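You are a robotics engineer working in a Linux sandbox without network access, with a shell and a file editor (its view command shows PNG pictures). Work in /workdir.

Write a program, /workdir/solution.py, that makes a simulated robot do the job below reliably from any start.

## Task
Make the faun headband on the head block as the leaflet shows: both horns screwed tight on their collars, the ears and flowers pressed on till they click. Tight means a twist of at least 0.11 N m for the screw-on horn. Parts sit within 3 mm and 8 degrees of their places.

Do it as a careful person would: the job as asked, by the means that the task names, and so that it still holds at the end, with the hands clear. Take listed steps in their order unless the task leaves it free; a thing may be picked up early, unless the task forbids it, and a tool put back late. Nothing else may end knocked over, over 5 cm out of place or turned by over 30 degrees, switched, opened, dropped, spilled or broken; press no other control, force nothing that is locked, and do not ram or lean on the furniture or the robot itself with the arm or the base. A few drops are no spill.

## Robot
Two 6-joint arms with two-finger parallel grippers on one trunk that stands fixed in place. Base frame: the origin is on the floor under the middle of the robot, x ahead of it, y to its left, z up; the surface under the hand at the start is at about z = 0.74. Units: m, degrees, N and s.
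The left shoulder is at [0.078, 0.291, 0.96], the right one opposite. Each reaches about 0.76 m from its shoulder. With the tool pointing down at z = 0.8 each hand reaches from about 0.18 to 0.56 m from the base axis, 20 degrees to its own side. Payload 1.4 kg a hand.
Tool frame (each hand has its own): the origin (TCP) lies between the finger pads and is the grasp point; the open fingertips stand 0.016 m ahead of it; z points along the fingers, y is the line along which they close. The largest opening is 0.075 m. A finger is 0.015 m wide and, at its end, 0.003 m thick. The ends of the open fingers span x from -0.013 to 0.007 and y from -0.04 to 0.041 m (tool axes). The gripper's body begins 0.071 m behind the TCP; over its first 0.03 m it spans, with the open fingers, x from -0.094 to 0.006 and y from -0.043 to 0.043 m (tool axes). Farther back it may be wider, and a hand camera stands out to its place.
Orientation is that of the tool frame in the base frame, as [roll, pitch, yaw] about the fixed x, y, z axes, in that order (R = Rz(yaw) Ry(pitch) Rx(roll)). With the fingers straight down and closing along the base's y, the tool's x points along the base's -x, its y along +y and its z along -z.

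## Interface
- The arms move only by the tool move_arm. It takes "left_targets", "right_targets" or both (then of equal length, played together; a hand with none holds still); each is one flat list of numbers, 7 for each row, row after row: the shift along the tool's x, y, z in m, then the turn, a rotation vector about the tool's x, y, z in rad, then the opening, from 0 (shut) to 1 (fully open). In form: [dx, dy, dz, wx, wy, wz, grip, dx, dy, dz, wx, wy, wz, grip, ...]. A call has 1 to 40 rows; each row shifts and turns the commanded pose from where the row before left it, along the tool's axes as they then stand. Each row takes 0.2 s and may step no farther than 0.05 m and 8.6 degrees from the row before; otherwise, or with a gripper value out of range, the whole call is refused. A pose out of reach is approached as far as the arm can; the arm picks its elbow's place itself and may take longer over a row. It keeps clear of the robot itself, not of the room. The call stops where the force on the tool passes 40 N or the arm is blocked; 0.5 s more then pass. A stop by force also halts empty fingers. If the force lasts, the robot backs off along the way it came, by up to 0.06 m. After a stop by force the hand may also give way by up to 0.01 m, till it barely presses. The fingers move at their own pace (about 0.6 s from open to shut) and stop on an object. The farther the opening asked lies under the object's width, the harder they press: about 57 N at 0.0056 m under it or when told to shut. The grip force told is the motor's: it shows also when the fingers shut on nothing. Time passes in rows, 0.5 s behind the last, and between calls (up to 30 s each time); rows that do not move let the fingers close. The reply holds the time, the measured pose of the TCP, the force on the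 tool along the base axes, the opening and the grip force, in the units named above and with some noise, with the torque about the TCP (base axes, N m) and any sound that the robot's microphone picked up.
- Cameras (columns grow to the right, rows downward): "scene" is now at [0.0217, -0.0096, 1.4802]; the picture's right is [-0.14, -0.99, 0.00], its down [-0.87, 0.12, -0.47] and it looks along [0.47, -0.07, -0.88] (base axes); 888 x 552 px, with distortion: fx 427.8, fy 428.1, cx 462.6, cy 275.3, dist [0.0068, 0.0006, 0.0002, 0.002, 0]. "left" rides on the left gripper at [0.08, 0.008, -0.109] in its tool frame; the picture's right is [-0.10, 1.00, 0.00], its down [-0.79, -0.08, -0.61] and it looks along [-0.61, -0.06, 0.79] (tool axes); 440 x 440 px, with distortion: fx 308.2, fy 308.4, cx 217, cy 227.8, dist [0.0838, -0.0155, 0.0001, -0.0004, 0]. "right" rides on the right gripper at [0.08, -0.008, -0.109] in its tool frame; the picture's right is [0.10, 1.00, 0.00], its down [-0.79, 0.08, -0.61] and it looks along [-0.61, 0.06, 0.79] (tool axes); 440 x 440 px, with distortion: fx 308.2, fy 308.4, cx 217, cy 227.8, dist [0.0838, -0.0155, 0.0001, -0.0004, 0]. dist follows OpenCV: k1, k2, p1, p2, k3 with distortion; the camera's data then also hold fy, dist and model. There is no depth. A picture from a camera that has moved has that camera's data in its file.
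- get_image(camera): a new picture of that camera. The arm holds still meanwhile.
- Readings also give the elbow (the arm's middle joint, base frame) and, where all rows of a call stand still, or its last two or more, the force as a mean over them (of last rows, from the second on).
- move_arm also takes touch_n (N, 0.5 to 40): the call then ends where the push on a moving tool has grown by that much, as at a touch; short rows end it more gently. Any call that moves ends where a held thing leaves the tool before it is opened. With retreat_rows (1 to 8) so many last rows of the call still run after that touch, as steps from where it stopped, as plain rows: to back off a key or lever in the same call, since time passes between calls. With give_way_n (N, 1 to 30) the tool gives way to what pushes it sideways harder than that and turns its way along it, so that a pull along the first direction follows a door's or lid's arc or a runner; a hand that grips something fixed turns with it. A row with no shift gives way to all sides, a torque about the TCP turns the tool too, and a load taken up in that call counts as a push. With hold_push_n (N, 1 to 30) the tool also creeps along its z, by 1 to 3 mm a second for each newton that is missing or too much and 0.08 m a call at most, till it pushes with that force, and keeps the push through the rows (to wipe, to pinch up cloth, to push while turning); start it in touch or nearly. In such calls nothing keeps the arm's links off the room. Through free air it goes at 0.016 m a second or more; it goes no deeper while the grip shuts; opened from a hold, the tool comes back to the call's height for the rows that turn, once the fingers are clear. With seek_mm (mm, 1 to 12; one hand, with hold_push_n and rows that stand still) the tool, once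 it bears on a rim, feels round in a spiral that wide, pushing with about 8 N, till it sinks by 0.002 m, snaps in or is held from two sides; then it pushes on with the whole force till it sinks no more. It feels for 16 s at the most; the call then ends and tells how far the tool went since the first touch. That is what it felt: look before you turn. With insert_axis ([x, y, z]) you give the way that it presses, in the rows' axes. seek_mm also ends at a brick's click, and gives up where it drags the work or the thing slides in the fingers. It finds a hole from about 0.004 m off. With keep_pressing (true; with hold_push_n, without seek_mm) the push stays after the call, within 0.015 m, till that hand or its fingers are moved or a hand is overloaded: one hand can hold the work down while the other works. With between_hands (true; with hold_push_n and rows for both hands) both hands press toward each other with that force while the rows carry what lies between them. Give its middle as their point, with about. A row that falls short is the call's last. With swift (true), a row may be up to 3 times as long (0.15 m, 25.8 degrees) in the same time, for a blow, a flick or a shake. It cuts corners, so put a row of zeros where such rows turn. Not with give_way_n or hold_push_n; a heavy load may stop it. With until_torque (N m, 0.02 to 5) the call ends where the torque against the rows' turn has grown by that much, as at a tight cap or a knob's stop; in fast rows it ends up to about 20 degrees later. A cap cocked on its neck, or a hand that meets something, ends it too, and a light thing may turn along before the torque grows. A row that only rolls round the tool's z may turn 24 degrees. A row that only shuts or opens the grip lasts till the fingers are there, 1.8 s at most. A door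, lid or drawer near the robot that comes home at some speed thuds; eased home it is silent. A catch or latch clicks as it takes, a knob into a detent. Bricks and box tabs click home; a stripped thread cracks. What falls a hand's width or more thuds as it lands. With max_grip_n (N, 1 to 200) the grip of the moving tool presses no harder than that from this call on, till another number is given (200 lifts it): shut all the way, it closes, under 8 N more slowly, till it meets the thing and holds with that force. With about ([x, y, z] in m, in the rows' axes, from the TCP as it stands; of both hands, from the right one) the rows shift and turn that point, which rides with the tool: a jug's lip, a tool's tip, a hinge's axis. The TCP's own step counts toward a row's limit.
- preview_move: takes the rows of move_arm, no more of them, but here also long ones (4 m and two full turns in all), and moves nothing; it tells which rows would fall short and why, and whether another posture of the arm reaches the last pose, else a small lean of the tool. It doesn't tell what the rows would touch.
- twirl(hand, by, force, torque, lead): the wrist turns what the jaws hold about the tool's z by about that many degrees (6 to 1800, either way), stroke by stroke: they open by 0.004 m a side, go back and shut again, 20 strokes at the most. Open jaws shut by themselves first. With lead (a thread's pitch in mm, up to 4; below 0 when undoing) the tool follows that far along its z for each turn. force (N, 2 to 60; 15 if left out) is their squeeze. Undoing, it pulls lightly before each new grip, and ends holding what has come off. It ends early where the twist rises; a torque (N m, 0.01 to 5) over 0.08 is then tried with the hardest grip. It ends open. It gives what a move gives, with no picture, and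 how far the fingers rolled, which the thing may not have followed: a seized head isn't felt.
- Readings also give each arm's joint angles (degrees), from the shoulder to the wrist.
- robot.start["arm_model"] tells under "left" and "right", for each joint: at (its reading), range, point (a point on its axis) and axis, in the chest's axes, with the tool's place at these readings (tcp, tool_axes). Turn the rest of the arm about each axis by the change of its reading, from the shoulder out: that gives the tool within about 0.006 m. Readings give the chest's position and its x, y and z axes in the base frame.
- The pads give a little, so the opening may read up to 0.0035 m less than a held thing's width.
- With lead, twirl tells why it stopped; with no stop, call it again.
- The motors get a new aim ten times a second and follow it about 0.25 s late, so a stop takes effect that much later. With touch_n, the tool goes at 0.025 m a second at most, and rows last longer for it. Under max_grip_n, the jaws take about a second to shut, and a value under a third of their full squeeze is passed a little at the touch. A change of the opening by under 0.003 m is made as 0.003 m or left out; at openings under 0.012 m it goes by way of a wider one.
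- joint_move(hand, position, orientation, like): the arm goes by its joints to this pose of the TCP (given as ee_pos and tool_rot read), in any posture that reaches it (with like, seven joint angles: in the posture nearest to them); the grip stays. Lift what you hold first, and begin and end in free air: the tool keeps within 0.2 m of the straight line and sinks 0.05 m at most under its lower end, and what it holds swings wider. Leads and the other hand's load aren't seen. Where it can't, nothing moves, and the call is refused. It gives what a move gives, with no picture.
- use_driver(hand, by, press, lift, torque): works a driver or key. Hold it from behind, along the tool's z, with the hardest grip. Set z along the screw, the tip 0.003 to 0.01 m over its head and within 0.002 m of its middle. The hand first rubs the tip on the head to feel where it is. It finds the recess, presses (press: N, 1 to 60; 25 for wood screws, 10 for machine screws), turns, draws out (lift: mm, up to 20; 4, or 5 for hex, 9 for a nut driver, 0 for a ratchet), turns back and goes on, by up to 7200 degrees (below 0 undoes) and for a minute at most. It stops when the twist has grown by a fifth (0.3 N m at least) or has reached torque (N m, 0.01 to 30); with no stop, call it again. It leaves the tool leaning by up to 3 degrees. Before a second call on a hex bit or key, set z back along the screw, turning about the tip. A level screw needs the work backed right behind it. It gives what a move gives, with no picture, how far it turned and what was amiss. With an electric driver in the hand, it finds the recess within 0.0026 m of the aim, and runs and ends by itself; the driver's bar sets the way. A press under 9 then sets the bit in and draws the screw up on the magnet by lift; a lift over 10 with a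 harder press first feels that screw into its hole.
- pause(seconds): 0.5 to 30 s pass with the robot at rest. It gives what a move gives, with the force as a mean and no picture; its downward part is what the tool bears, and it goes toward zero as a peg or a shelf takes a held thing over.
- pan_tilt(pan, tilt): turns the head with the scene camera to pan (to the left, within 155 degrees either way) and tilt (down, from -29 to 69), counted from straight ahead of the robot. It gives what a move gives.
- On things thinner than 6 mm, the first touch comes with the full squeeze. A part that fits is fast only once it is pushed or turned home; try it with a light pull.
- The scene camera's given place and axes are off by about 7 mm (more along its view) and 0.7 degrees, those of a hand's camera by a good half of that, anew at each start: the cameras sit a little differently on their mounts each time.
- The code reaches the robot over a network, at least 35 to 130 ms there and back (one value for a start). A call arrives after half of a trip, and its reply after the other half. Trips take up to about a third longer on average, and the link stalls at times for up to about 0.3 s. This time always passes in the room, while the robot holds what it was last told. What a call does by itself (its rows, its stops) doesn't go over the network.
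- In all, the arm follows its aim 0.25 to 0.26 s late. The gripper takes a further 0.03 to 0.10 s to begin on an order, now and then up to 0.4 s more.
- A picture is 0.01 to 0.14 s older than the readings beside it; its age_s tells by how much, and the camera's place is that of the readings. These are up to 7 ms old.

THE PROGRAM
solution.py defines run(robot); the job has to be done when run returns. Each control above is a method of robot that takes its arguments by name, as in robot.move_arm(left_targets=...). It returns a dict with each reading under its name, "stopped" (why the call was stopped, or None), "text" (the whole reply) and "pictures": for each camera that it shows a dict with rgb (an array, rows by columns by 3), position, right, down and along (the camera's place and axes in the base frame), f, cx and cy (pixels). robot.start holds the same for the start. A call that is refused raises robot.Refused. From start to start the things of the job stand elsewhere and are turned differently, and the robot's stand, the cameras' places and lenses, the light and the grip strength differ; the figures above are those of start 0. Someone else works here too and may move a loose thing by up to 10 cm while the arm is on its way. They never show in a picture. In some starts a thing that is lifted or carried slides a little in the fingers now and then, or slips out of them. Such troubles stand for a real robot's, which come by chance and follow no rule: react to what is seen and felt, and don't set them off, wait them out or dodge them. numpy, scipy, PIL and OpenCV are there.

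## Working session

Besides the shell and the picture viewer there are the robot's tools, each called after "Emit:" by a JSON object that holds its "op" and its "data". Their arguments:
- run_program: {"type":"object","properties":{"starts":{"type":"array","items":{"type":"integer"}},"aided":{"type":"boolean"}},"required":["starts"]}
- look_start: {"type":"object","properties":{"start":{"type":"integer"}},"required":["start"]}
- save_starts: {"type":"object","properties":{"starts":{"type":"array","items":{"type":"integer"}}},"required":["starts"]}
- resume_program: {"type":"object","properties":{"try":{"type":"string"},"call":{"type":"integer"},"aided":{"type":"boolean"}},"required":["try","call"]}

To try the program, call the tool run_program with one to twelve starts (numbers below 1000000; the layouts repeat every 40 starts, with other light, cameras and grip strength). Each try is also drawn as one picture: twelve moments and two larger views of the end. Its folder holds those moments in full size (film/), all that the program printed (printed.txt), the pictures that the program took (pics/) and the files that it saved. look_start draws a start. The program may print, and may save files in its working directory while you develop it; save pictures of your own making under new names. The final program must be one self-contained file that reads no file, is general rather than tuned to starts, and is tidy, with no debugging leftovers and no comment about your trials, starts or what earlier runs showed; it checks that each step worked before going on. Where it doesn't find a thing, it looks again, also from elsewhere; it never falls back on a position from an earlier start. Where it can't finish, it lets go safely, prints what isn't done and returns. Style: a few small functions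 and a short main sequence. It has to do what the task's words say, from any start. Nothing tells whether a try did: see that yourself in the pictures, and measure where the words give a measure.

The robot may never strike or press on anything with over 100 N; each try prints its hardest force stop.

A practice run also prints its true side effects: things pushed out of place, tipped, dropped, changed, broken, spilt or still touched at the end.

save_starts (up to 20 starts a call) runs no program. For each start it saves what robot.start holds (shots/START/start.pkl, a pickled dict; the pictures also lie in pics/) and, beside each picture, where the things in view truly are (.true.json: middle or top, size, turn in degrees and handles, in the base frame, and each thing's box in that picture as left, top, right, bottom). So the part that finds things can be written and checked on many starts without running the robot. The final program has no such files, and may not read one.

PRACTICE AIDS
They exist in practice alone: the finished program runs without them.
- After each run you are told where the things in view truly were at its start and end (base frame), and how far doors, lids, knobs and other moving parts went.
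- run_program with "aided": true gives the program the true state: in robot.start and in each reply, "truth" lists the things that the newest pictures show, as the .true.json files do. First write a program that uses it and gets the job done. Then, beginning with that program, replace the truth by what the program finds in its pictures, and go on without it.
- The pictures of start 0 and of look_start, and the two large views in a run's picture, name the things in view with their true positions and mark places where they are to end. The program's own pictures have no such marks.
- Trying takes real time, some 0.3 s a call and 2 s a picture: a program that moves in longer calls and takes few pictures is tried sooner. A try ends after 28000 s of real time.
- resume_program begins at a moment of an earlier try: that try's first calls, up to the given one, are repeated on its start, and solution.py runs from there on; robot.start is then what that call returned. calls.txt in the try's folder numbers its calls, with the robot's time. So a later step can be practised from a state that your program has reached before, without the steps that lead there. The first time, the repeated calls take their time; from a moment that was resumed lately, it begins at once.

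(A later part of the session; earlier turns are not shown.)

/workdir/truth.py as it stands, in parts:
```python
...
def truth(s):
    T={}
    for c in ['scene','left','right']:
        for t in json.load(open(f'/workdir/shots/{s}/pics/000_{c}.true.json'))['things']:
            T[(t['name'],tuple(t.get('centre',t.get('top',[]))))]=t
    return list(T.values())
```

```bash
cd /workdir && cat ex3.py ex3b.py mont.py lm.py zoom.py truth.py
```

```text
import pickle,time
np.set_printoptions(precision=2,suppress=True,linewidth=170)
DOWN=np.diag([-1.,1,-1,1])
def orient(at,yaw,tilt,roll=0): return shift(at)@turn(Z,yaw)@turn(Y,-tilt)@DOWN@turn(Z,roll)
LOG=[];REC=[]
class Arm:
    def __init__(s,robot,side):
        s.robot,s.side,s.r=robot,side,robot.start
        m=robot.start['arm_model'][side]['point']; s.base=1e3*(np.r_[m[0][:2],m[1][2]]+robot.start['chest position'])
        s.base=s.base.round(0)
        s.cmd=s.T; s.grip=1.0
        print(side,np.degrees(s.q),s.r[side+'_joint angles'])
    @property
    def T(s): return pose(Rotation.from_euler('xyz',s.r[s.side+'_tool_rot'],degrees=True).as_matrix(),1e3*np.array(s.r[s.side+'_ee_pos']))
    @property
    def q(s): return posture(s.base,s.T)
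    @property
    def qc(s): return posture(s.base,s.cmd)
    def send(s,qs,tag='',**kw):
        rows=[]
        for T in chain(s.base,qs)[0]:
            t=to_twist(inverse(s.cmd)@T); s.cmd=T; rows.append([*t[3:]/1e3,*t[:3],s.grip])
        for i in range(0,len(rows),40):
            s.r=s.robot.move_arm(**{s.side+'_targets':[float(x) for r in rows[i:i+40] for x in r]},**kw)
            if s.r['stopped']: print('STOP',s.r['stopped'])
        REC.append(dict(tag=tag,side=s.side,qc=s.qc,q=s.q,T=s.T,cmd=s.cmd,F=s.r[s.side+'_ft_force'],M=s.r[s.side+'_wrist_torque'],j=s.r[s.side+'_joint angles'],t=s.r['t'],w=s.r[s.side+'_width'],g=s.r[s.side+'_finger_force']))
    def go(s,T,tag='go'):
        q1=posture(s.base,T); q0=s.qc
        if room(q1)<1: print('unreachable',np.degrees(q1)); return False
        n=int(np.degrees(abs(q1-q0).sum())/6)+2
        s.send([q0+(q1-q0)*(i+1)/n for i in range(n)]+[q1],tag); return True
    def shot(s,tag,other=None):
        r=dict(s.robot.get_image(camera=s.side)); r.update(tag=tag,q=s.q,T=s.T,cmd=s.cmd,side=s.side,w=s.r[s.side+'_width'])
        if other: r.update(oT=other.T,ow=other.r[other.side+'_width'])
        LOG.append(r)
def run(robot):
    t0=time.time()
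    L,R=Arm(robot,'left'),Arm(robot,'right')
    for A,s in ((L,1),(R,-1)):
        A.go(orient((330,s*300,1000),0,0))
    for A,s in ((L,1),(R,-1)):
        A.go(orient((330,s*200,900),0,0))
        for g in (1,0.6,0.3,0.1,0,1):
            A.grip=g; A.send([A.qc]); A.shot(f'own {g}')
        A.go(orient((330,s*300,1000),0,0))
    print('t',time.time()-t0)
    L.go(orient((380,110,1080),-60,55))
    for yaw,tilt,roll in [(0,60,0),(0,70,90),(0,70,-90),(45,70,0),(45,70,90),(45,70,-90),(90,80,0),(20,30,0)]:
        if R.go(orient((470,-40,1050),yaw,tilt,roll)): L.shot(f'other {yaw} {tilt} {roll}',R)
    L.go(orient((330,300,1000),0,0))
    print('t',time.time()-t0)
    R.go(orient((470,-60,950),30,35)); q0=R.qc
    for a in np.r_[np.arange(0,1.6,0.08),np.arange(1.6,-1.6,-0.08),np.arange(-1.6,1.6,0.08)]:
        R.send([q0+a*np.radians([0.5,1.5,1.2,0.8,0.7,0.7])],'ramp')
    print('t',time.time()-t0)
    rng=np.random.default_rng(0)
    for k in range(24):
        q=q0+np.radians(rng.normal(0,0.7,6))
        hold=(1,2,3)[k%3]; n=min(38//hold,20)
        amps=np.repeat(np.linspace(1.4,0.5,n)*(-1)**np.arange(n),hold)
        R.send([q+a*np.radians([0.5,1.5,1.2,0.8,0.7,0.7])*[1,1,-1,1,1,1] for a in np.r_[amps,0,0]],f'dither{hold}')
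    print('t',time.time()-t0)
    pickle.dump((robot.start,LOG),open('log.pkl','wb')); pickle.dump(REC,open('rec.pkl','wb'))
import sys,cv2,numpy as np,glob,os
def mont(ims,cols,out='/workdir/v/m.png'):
    h=max(i.shape[0] for i in ims); w=max(i.shape[1] for i in ims)
    rows=-(-len(ims)//cols); M=np.zeros((rows*h,cols*w,3),np.uint8)
    for k,i in enumerate(ims): M[k//cols*h:k//cols*h+i.shape[0],k%cols*w:k%cols*w+i.shape[1]]=i
    cv2.imwrite(out,M)
if __name__=='__main__':
    # mont.py run cols scale ids...
    d=glob.glob('/workdir/runs/%s*'%sys.argv[1])[0]; cols=int(sys.argv[2]); sc=float(sys.argv[3])
    fs=sorted(glob.glob(d+'/pics/*.png'),key=lambda f:int(os.path.basename(f).split('_')[0]))
    sel=[]
    for a in sys.argv[4:]:
        lo,hi=(a.split('-')+[a])[:2] if '-' in a else (a,a)
        sel+=[f for f in fs if int(lo)<=int(os.path.basename(f).split('_')[0])<=int(hi)]
    ims=[]
    for f in sel:
        i=cv2.imread(f)
        if 'scene' not in f: i=cv2.rotate(i,cv2.ROTATE_180)
        else: i=i[56:496,224:664]
        if os.environ.get('CROP'):
            x0,y0,x1,y1=map(int,os.environ['CROP'].split(',')); i=i[y0:y1,x0:x1]
        i=cv2.resize(i,None,fx=sc,fy=sc,interpolation=cv2.INTER_CUBIC if sc>1 else cv2.INTER_AREA)
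        if os.environ.get('GAM'): i=(255*(i/255)**float(os.environ['GAM'])).astype(np.uint8)
        cv2.putText(i,os.path.basename(f)[:-4],(4,14),0,0.45,(0,255,255),1); ims.append(i)
    mont(ims,cols)
import sys,cv2,numpy as np,glob,os,pickle
from mont import mont
d=glob.glob('/workdir/runs/%s*'%sys.argv[1])[0]; cols=int(sys.argv[2]); sc=float(sys.argv[3])
st,LOG=pickle.load(open(d+'/log.pkl','rb'))
sel=[]
for a in sys.argv[4:]:
    lo,hi=a.split('-') if '-' in a else (a,a); sel+=range(int(lo),min(int(hi)+1,len(LOG)))
ims=[]
for k in sel:
    r=LOG[k]; c,p=list(r['pictures'].items())[0]; i=p['rgb'][:,:,::-1]
    if c!='scene' and not os.environ.get('RAW'): i=i[::-1,::-1]
    if os.environ.get('CROP'):
        x0,y0,x1,y1=map(int,os.environ['CROP'].split(',')); i=i[y0:y1,x0:x1]
    i=cv2.resize(np.ascontiguousarray(i),None,fx=sc,fy=sc,interpolation=cv2.INTER_CUBIC if sc>1 else cv2.INTER_AREA)
    if os.environ.get('GAM'): i=(255*(i/255)**float(os.environ['GAM'])).astype(np.uint8)
    cv2.putText(i,f"{k} {r['tag']}",(4,14),0,0.45,(0,255,255),1); ims.append(i)
mont(ims,cols)
import sys,cv2,numpy as np,glob,os,pickle
from mont import mont
d=glob.glob('/workdir/runs/%s*'%sys.argv[1])[0]; cols=int(sys.argv[2]); half=int(sys.argv[3]); sc=float(sys.argv[4])
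st,LOG=pickle.load(open(d+'/log.pkl','rb'))
ims=[]
for a in sys.argv[5:]:
    k,x,y=map(int,a.split(','))
    r=LOG[k]; c,p=list(r['pictures'].items())[0]; i=p['rgb'][:,:,::-1]
    if c!='scene': i=i[::-1,::-1]
    i=np.pad(i,((half,half),(half,half),(0,0)))[y:y+2*half,x:x+2*half]
    i=cv2.resize(i,None,fx=sc,fy=sc,interpolation=cv2.INTER_CUBIC)
    i=(255*(i/255)**float(os.environ.get('GAM',0.7))).astype(np.uint8)
    for t in range(-half,half):
        if (x+t)%10==0: cv2.line(i,(int((t+half+.5)*sc),0),(int((t+half+.5)*sc),6),(0,255,255)); cv2.putText(i,str(x+t),(int((t+half+.5)*sc)-10,16),0,0.33,(0,255,255),1)
        if (y+t)%10==0: cv2.line(i,(0,int((t+half+.5)*sc)),(6,int((t+half+.5)*sc)),(0,255,255)); cv2.putText(i,str(y+t),(8,int((t+half+.5)*sc)+4),0,0.33,(0,255,255),1)
    cv2.putText(i,f"{k}",(40,40),0,0.6,(0,0,255),1); ims.append(i)
mont(ims,cols)
import json,pickle
def truth(s):
    T={}
    for c in ['scene','left','right']:
        for t in json.load(open(f'/workdir/shots/{s}/pics/000_{c}.true.json'))['things']:
            T[(t['name'],tuple(t.get('centre',t.get('top',[]))))]=t
    return list(T.values())
```

```bash
cd /workdir && cat g2.py k2.py && python3 -c "
from truth import *
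for t in truth(0): print(t)
" && ls runs/004_start5/pics | head -50
```

```text
exec(open('dev.py').read()); exec(open('models.py').read())
st,V=loadrun('005')
for cam in ('left','right'):
    M=np.percentile([v.rgb.max(2) for v in V if v.cam==cam],85,axis=0)<110
    for v in V:
        if v.cam==cam: v.valid=v.valid*(1-cv2.dilate(M.astype(np.float32),np.ones((9,9))))
poses,ms=pickle.load(open('g1.pkl','rb'))
for v,p in zip(V,poses): v.pose=p
band=Model(band_fn,BAND,ms[0][1],sig=2)
TB=shift((530,25,749))
head=Model(head_fn,HEAD,TB,movable=False,step=4,sig=4); board=Model(board_fn,BOARD,TB,movable=False,step=6,free=[k for k in BOARD if k not in ('f1','f2','f3','fx','h1','h2','hx','c1','c2','cx')])
W=V[:17]+V[24:28]
bundle(W,[band,head,board],[6,6,4,4],geom=False,verbose=False)
bundle(W,[band,head,board],[5,4,4,4,3,3,3,2,2,2],verbose=False)
for m in (band,head,board): showP(m)
def init(S,c,views,lying):
    mid=(S.points.min(0)+S.points.max(0))/2
    if not lying: return shift(c)@shift(-mid)
    return bigsearch(views,S,[shift(c)@turn(Z,a)@R@shift(-mid) for a in range(0,360,15) for R in lying])
rest=V[17:24]+V[28:]
sun=Model(flower_fn('yellow'),DAISY,shift((522,371,749))); d1=Model(flower_fn('white'),DAISY,shift((534,296,749))); d2=Model(flower_fn('white'),DAISY,shift((447,-270,749)))
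red=Model(flower_fn('red'),ROSE,shift((405,-197,749))); pink=Model(flower_fn('pink'),ROSE,shift((416,-69,749)))
c1=Model(collar_fn,COLLAR,shift((402,117,749))); c2=Model(collar_fn,COLLAR,shift((541,-320,749)))
small=[sun,d1,d2,red,pink,c1,c2]
for v in rest: shiftsearch(v,[(m.S,m.T) for m in small+[board,head]],36)
bundle(V,small+[board,head,band],[12,10,8,8,6,6,4],geom=False,verbose=False,camsig=(2,5))
le=Model(ear_fn,EAR,None); le.T=init(le.S,(422,379,754),V[17:21],[turn(X,90),turn(X,-90)])
re=Model(ear_fn,EAR,None); re.T=init(re.S,(501,-182,756),V[28:32],[turn(X,90),turn(X,-90)])
h1=Model(horn_fn,HORN,None); h1.T=init(h1.S,(480,-352,761),V[34:38],[turn(Y,100),turn(Y,-100)])
h2=Model(horn_fn,HORN,None); h2.T=init(h2.S,(577,-183,761),[V[k] for k in (29,41,28,38)],[turn(Y,100),turn(Y,-100)])
for h in (h1,h2): h.free=[k for k in HORN if k[0]!='z' or k=='z7']
allm=[band,head,board]+small+[le,re,h1,h2]
bundle(V,allm,[12,12,10,8,8,6,6],geom=False,verbose=False)
bundle(V,allm,[8,6,6,4,4,4,3,3,3])
for m in allm[3:]: showP(m); print('   ',m.S.points.min(0),m.S.points.max(0),apply(m.T,(m.S.points.min(0)+m.S.points.max(0))/2),m.T[2,:3],angle(m.T[:3,2],Z))
pickle.dump(([(v.pose,v.H) for v in V],[(m.P,m.T) for m in allm]),open('g2.pkl','wb'))
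mont([draw(V[k],[(m.S,m.T) for m in allm],crop=((220,140),105)) for k in (17,18,19,23,28,32,33,35,36,37,41,44)],4)
exec(open('dev.py').read())
import kin
st,V=loadrun('005')
poses,ms=pickle.load(open('g2.pkl','rb'))
for v,(p,H) in zip(V,poses): v.pose=p; v.H=H
def mm(T): T=T.copy(); T[:3,3]*=1e3; return T
for cam in ('left','right'):
    K=kin.Kin(st,cam); W=[v for v in V if v.cam==cam]
    for v in W:
        v.q=v.r['q']; v.T=mm(v.r['T']); v.X=inverse(v.T)@v.read
        C,pts,axs=K.chain(v.q); v.pts,v.axs=pts*1e3,axs
        v.qc=K.ik(v.r['cmd'],v.q)[0]
        ms_=[(1.5,(pts[1]+pts[2])/2,1),(1.0,(pts[2]+pts[3])/2,2),(0.47,(pts[3]+pts[4])/2,3),(0.4,pts[5],4),(0.7,apply(C,[-0.03,0,-0.08]),5)]
        v.tau=np.array([sum(m*9.81*np.cross(c-pts[j],-Z)@axs[j] for m,c,l in ms_ if l>=j) for j in range(6)])
        v.L=np.linalg.cholesky(np.linalg.inv(np.linalg.inv(v.H+1e-3*np.eye(6))*4+spread(0.1,0.3))).T
    print(cam,np.std([to_twist(inverse(W[0].X)@v.X) for v in W],0))
    def pred(v,dq,mount):
        return mm(K.fk(v.q+dq))@inverse(mm(K.fk(v.q)))@v.read@from_twist(mount)

    def feats(v): return np.array([np.ones(6),v.tau,np.sin(v.q-qm),np.cos(v.q-qm)-1,np.tanh(np.degrees(v.qc-v.q)/0.2),np.tanh(v.tau/0.1)])
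    qm=np.mean([v.q for v in W],0)
    sg=np.radians([2,0.3,1.5,1.5,0.3,0.2])[:,None]*np.ones(6)
    def res(x): return np.concatenate([v.L@to_twist(inverse(v.pose)@pred(v,(x[6:].reshape(-1,6)*feats(v)).sum(0),x[:6])) for v in W]+[x[:3]/0.007,x[3:6]/4,x[6:]/sg.ravel()])
    r=least_squares(res,np.zeros(6+sg.size),loss='soft_l1'); x=r.x
    print('mount',np.degrees(x[:3]),x[3:6],'rms',r.fun.std()); print(np.degrees(x[6:]).reshape(-1,6))
    for v in W:
        d0=(x[6:].reshape(-1,6)*feats(v)).sum(0)
        rr=least_squares(lambda d:np.r_[v.L@to_twist(inverse(v.pose)@pred(v,d0+d,x[:6])),d/0.02],np.zeros(6))
        e=pred(v,d0,x[:6])@inverse(v.X); t=v.pose@inverse(v.X)
        print('%-18s'%v.tag,np.degrees(rr.x),(e-t)[:3,3].round(1),np.degrees(v.q).round(0))
{'name': 'vine headband', 'centre': [0.535, 0.23, 0.815], 'size': [0.19, 0.065, 0.132], 'yaw': -90.0, 'tilt': 0, 'foot_top_z': [0.749, 0.881]}
{'name': 'moss collar', 'centre': [0.467, -0.432, 0.754], 'size': [0.038, 0.038, 0.01], 'yaw': -49.0, 'tilt': 0, 'foot_top_z': [0.749, 0.758], 'box': [25, 180, 79, 224]}
{'name': 'moss collar', 'centre': [0.584, -0.186, 0.754], 'size': [0.038, 0.038, 0.01], 'yaw': -167.0, 'tilt': 0, 'foot_top_z': [0.749, 0.758], 'box': [285, 286, 300, 313]}
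{'name': 'screw-on horn', 'centre': [0.615, 0.139, 0.762], 'size': [0.034, 0.044, 0.074], 'yaw': 90.0, 'tilt': 79, 'foot_top_z': [0.731, 0.792]}
{'name': 'left faun ear', 'centre': [0.346, 0.256, 0.753], 'size': [0.074, 0.017, 0.05], 'yaw': 151.0, 'tilt': 87, 'foot_top_z': [0.739, 0.766]}
{'name': 'screw-on horn', 'centre': [0.447, -0.282, 0.761], 'size': [0.034, 0.044, 0.074], 'yaw': 36.0, 'tilt': 103, 'foot_top_z': [0.731, 0.791], 'box': [196, 145, 273, 222]}
{'name': 'right faun ear', 'centre': [0.531, -0.239, 0.754], 'size': [0.074, 0.017, 0.05], 'yaw': 13.0, 'tilt': 90, 'foot_top_z': [0.741, 0.767], 'box': [242, 231, 291, 289]}
{'name': 'red rose', 'centre': [0.461, -0.344, 0.761], 'size': [0.028, 0.028, 0.024], 'yaw': -28.0, 'tilt': 0, 'foot_top_z': [0.749, 0.773], 'box': [141, 192, 175, 224]}
{'name': 'white daisy', 'centre': [0.413, 0.412, 0.752], 'size': [0.028, 0.028, 0.024], 'yaw': -103.0, 'tilt': 0, 'foot_top_z': [0.74, 0.764]}
{'name': 'white daisy', 'centre': [0.331, 0.13, 0.752], 'size': [0.028, 0.028, 0.024], 'yaw': -147.0, 'tilt': 0, 'foot_top_z': [0.74, 0.764]}
{'name': 'pink rose', 'centre': [0.453, 0.158, 0.761], 'size': [0.028, 0.028, 0.024], 'yaw': 65.0, 'tilt': 0, 'foot_top_z': [0.749, 0.773]}
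{'name': 'pink rose', 'centre': [0.377, -0.192, 0.761], 'size': [0.028, 0.028, 0.024], 'yaw': -17.0, 'tilt': 0, 'foot_top_z': [0.749, 0.773], 'box': [347, 92, 391, 136]}
{'name': 'yellow sunflower', 'centre': [0.459, 0.292, 0.761], 'size': [0.028, 0.028, 0.024], 'yaw': -85.0, 'tilt': 0, 'foot_top_z': [0.749, 0.773]}
{'name': 'head block', 'centre': [0.48, -0.025, 0.824], 'size': [0.164, 0.164, 0.151], 'yaw': -90.0, 'tilt': 0, 'foot_top_z': [0.749, 0.9], 'box': [401, 183, 446, 298]}
{'name': 'dial thermometer', 'centre': [0.588, -0.555, 0.801], 'size': [0.038, 0.038, 0.097], 'yaw': -90.0, 'tilt': 0, 'foot_top_z': [0.753, 0.85]}
{'name': 'headband board', 'centre': [0.48, -0.025, 0.754], 'size': [0.84, 0.27, 0.029], 'yaw': -90.0, 'tilt': 0, 'foot_top_z': [0.74, 0.769], 'box': [-16, 25, 451, 316]}
000_left.json
000_left.png
000_right.json
000_right.png
000_scene.json
000_scene.png
051_scene.json
051_scene.png
053_right.json
053_right.png
055_right.json
055_right.png
056_right.json
056_right.png
057_right.json
057_right.png
058_right.json
058_right.png
059_right.json
059_right.png
063_left.json
063_left.png
065_left.json
065_left.png
067_left.json
067_left.png
069_left.json
069_left.png
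```

View /workdir/start0/pics/000_scene.png

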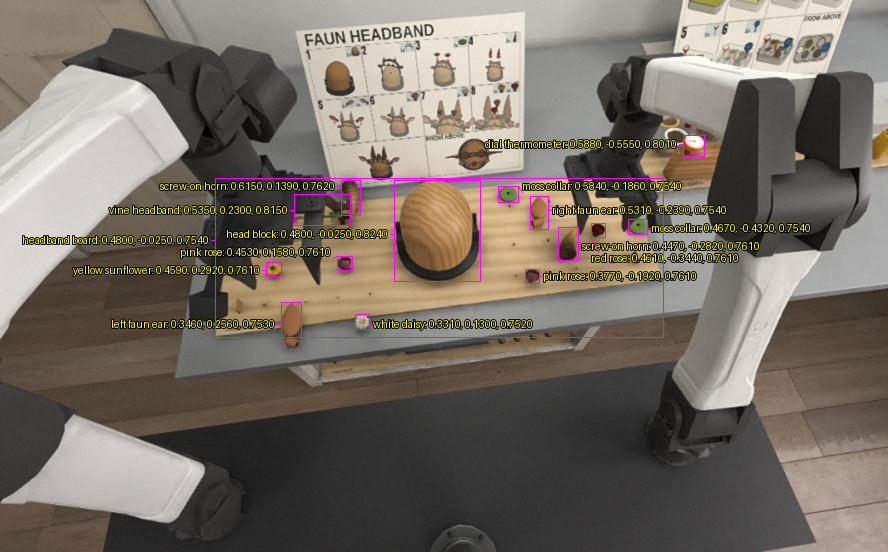

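```bash
cd /workdir && GAM=0.6 python3 lm.py 006_start31 4 1 0 2 4 6 12-19 && cp v/m.png v/a.png && ls runs/004_start5 && python3 mont.py 004 4 1 53-69 && cp v/m.png v/b.png
```

```text
calls.txt
film
film.png
pics
printed.txt
solution.py
```

View /workdir/v/a.png

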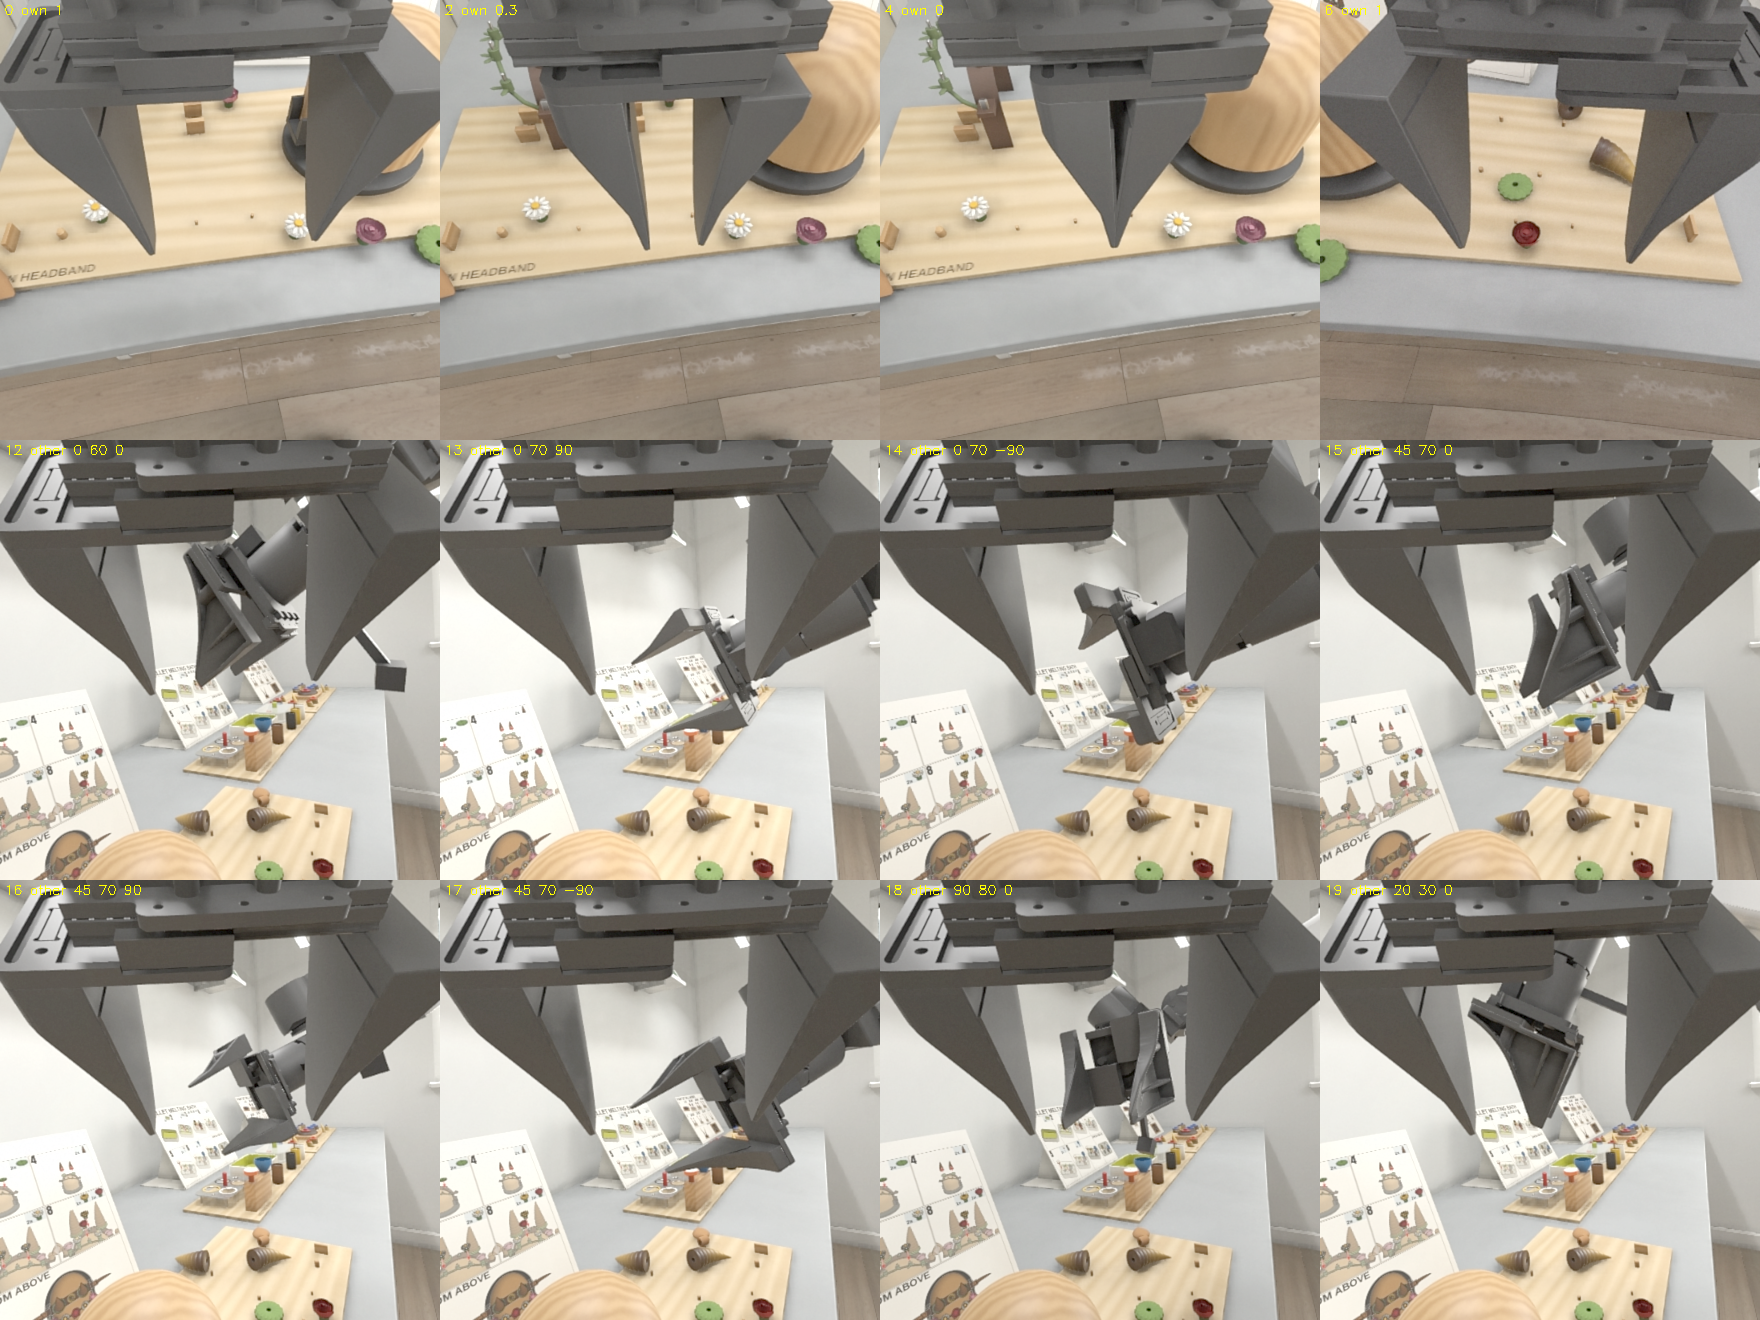

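View /workdir/v/b.png

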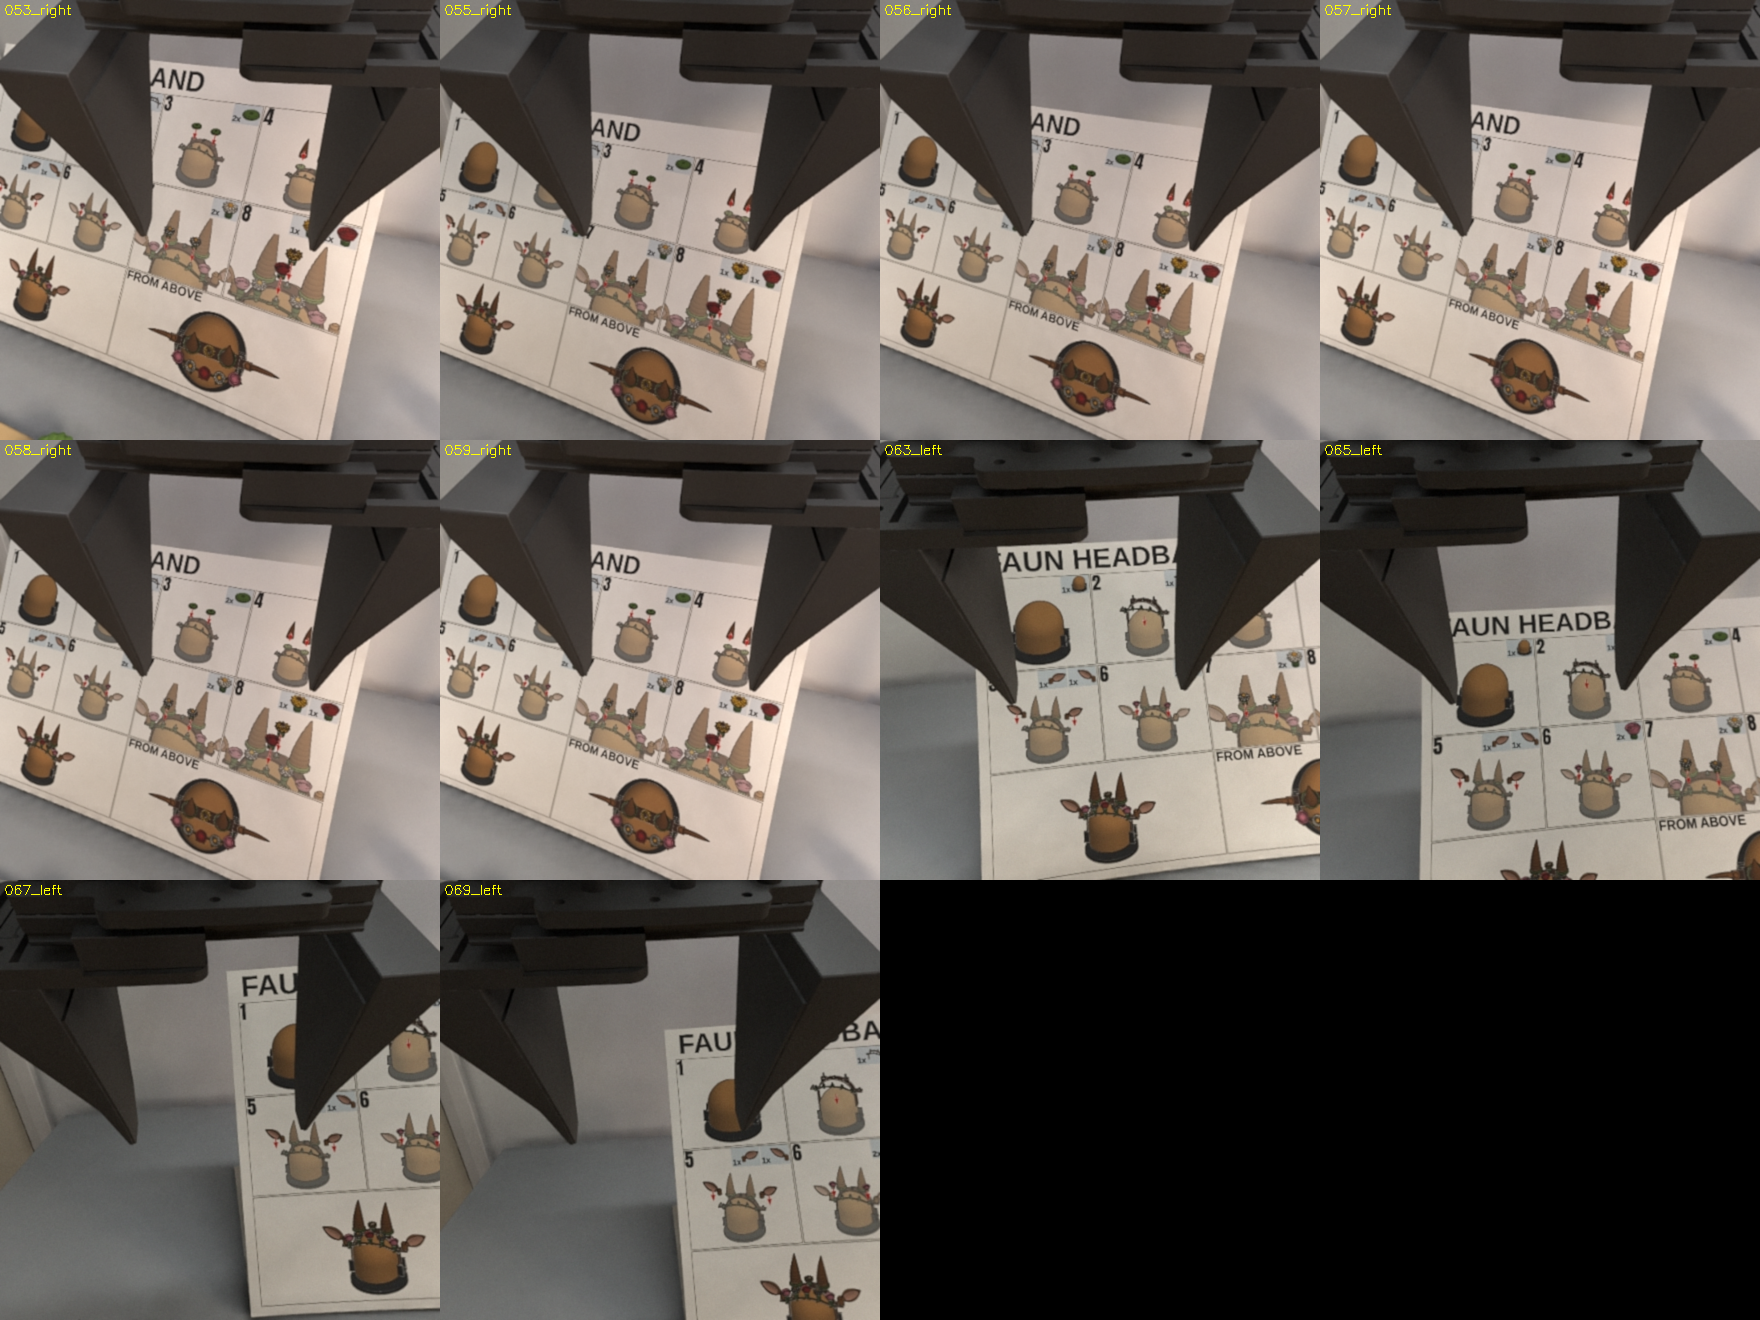

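```bash
cd /workdir && GAM=0.5 python3 zoom.py 006_start31 3 90 3.2 12,240,180 15,260,190 19,220,170 17,250,220 18,240,180 13,250,220
```

```text
(no output)
```

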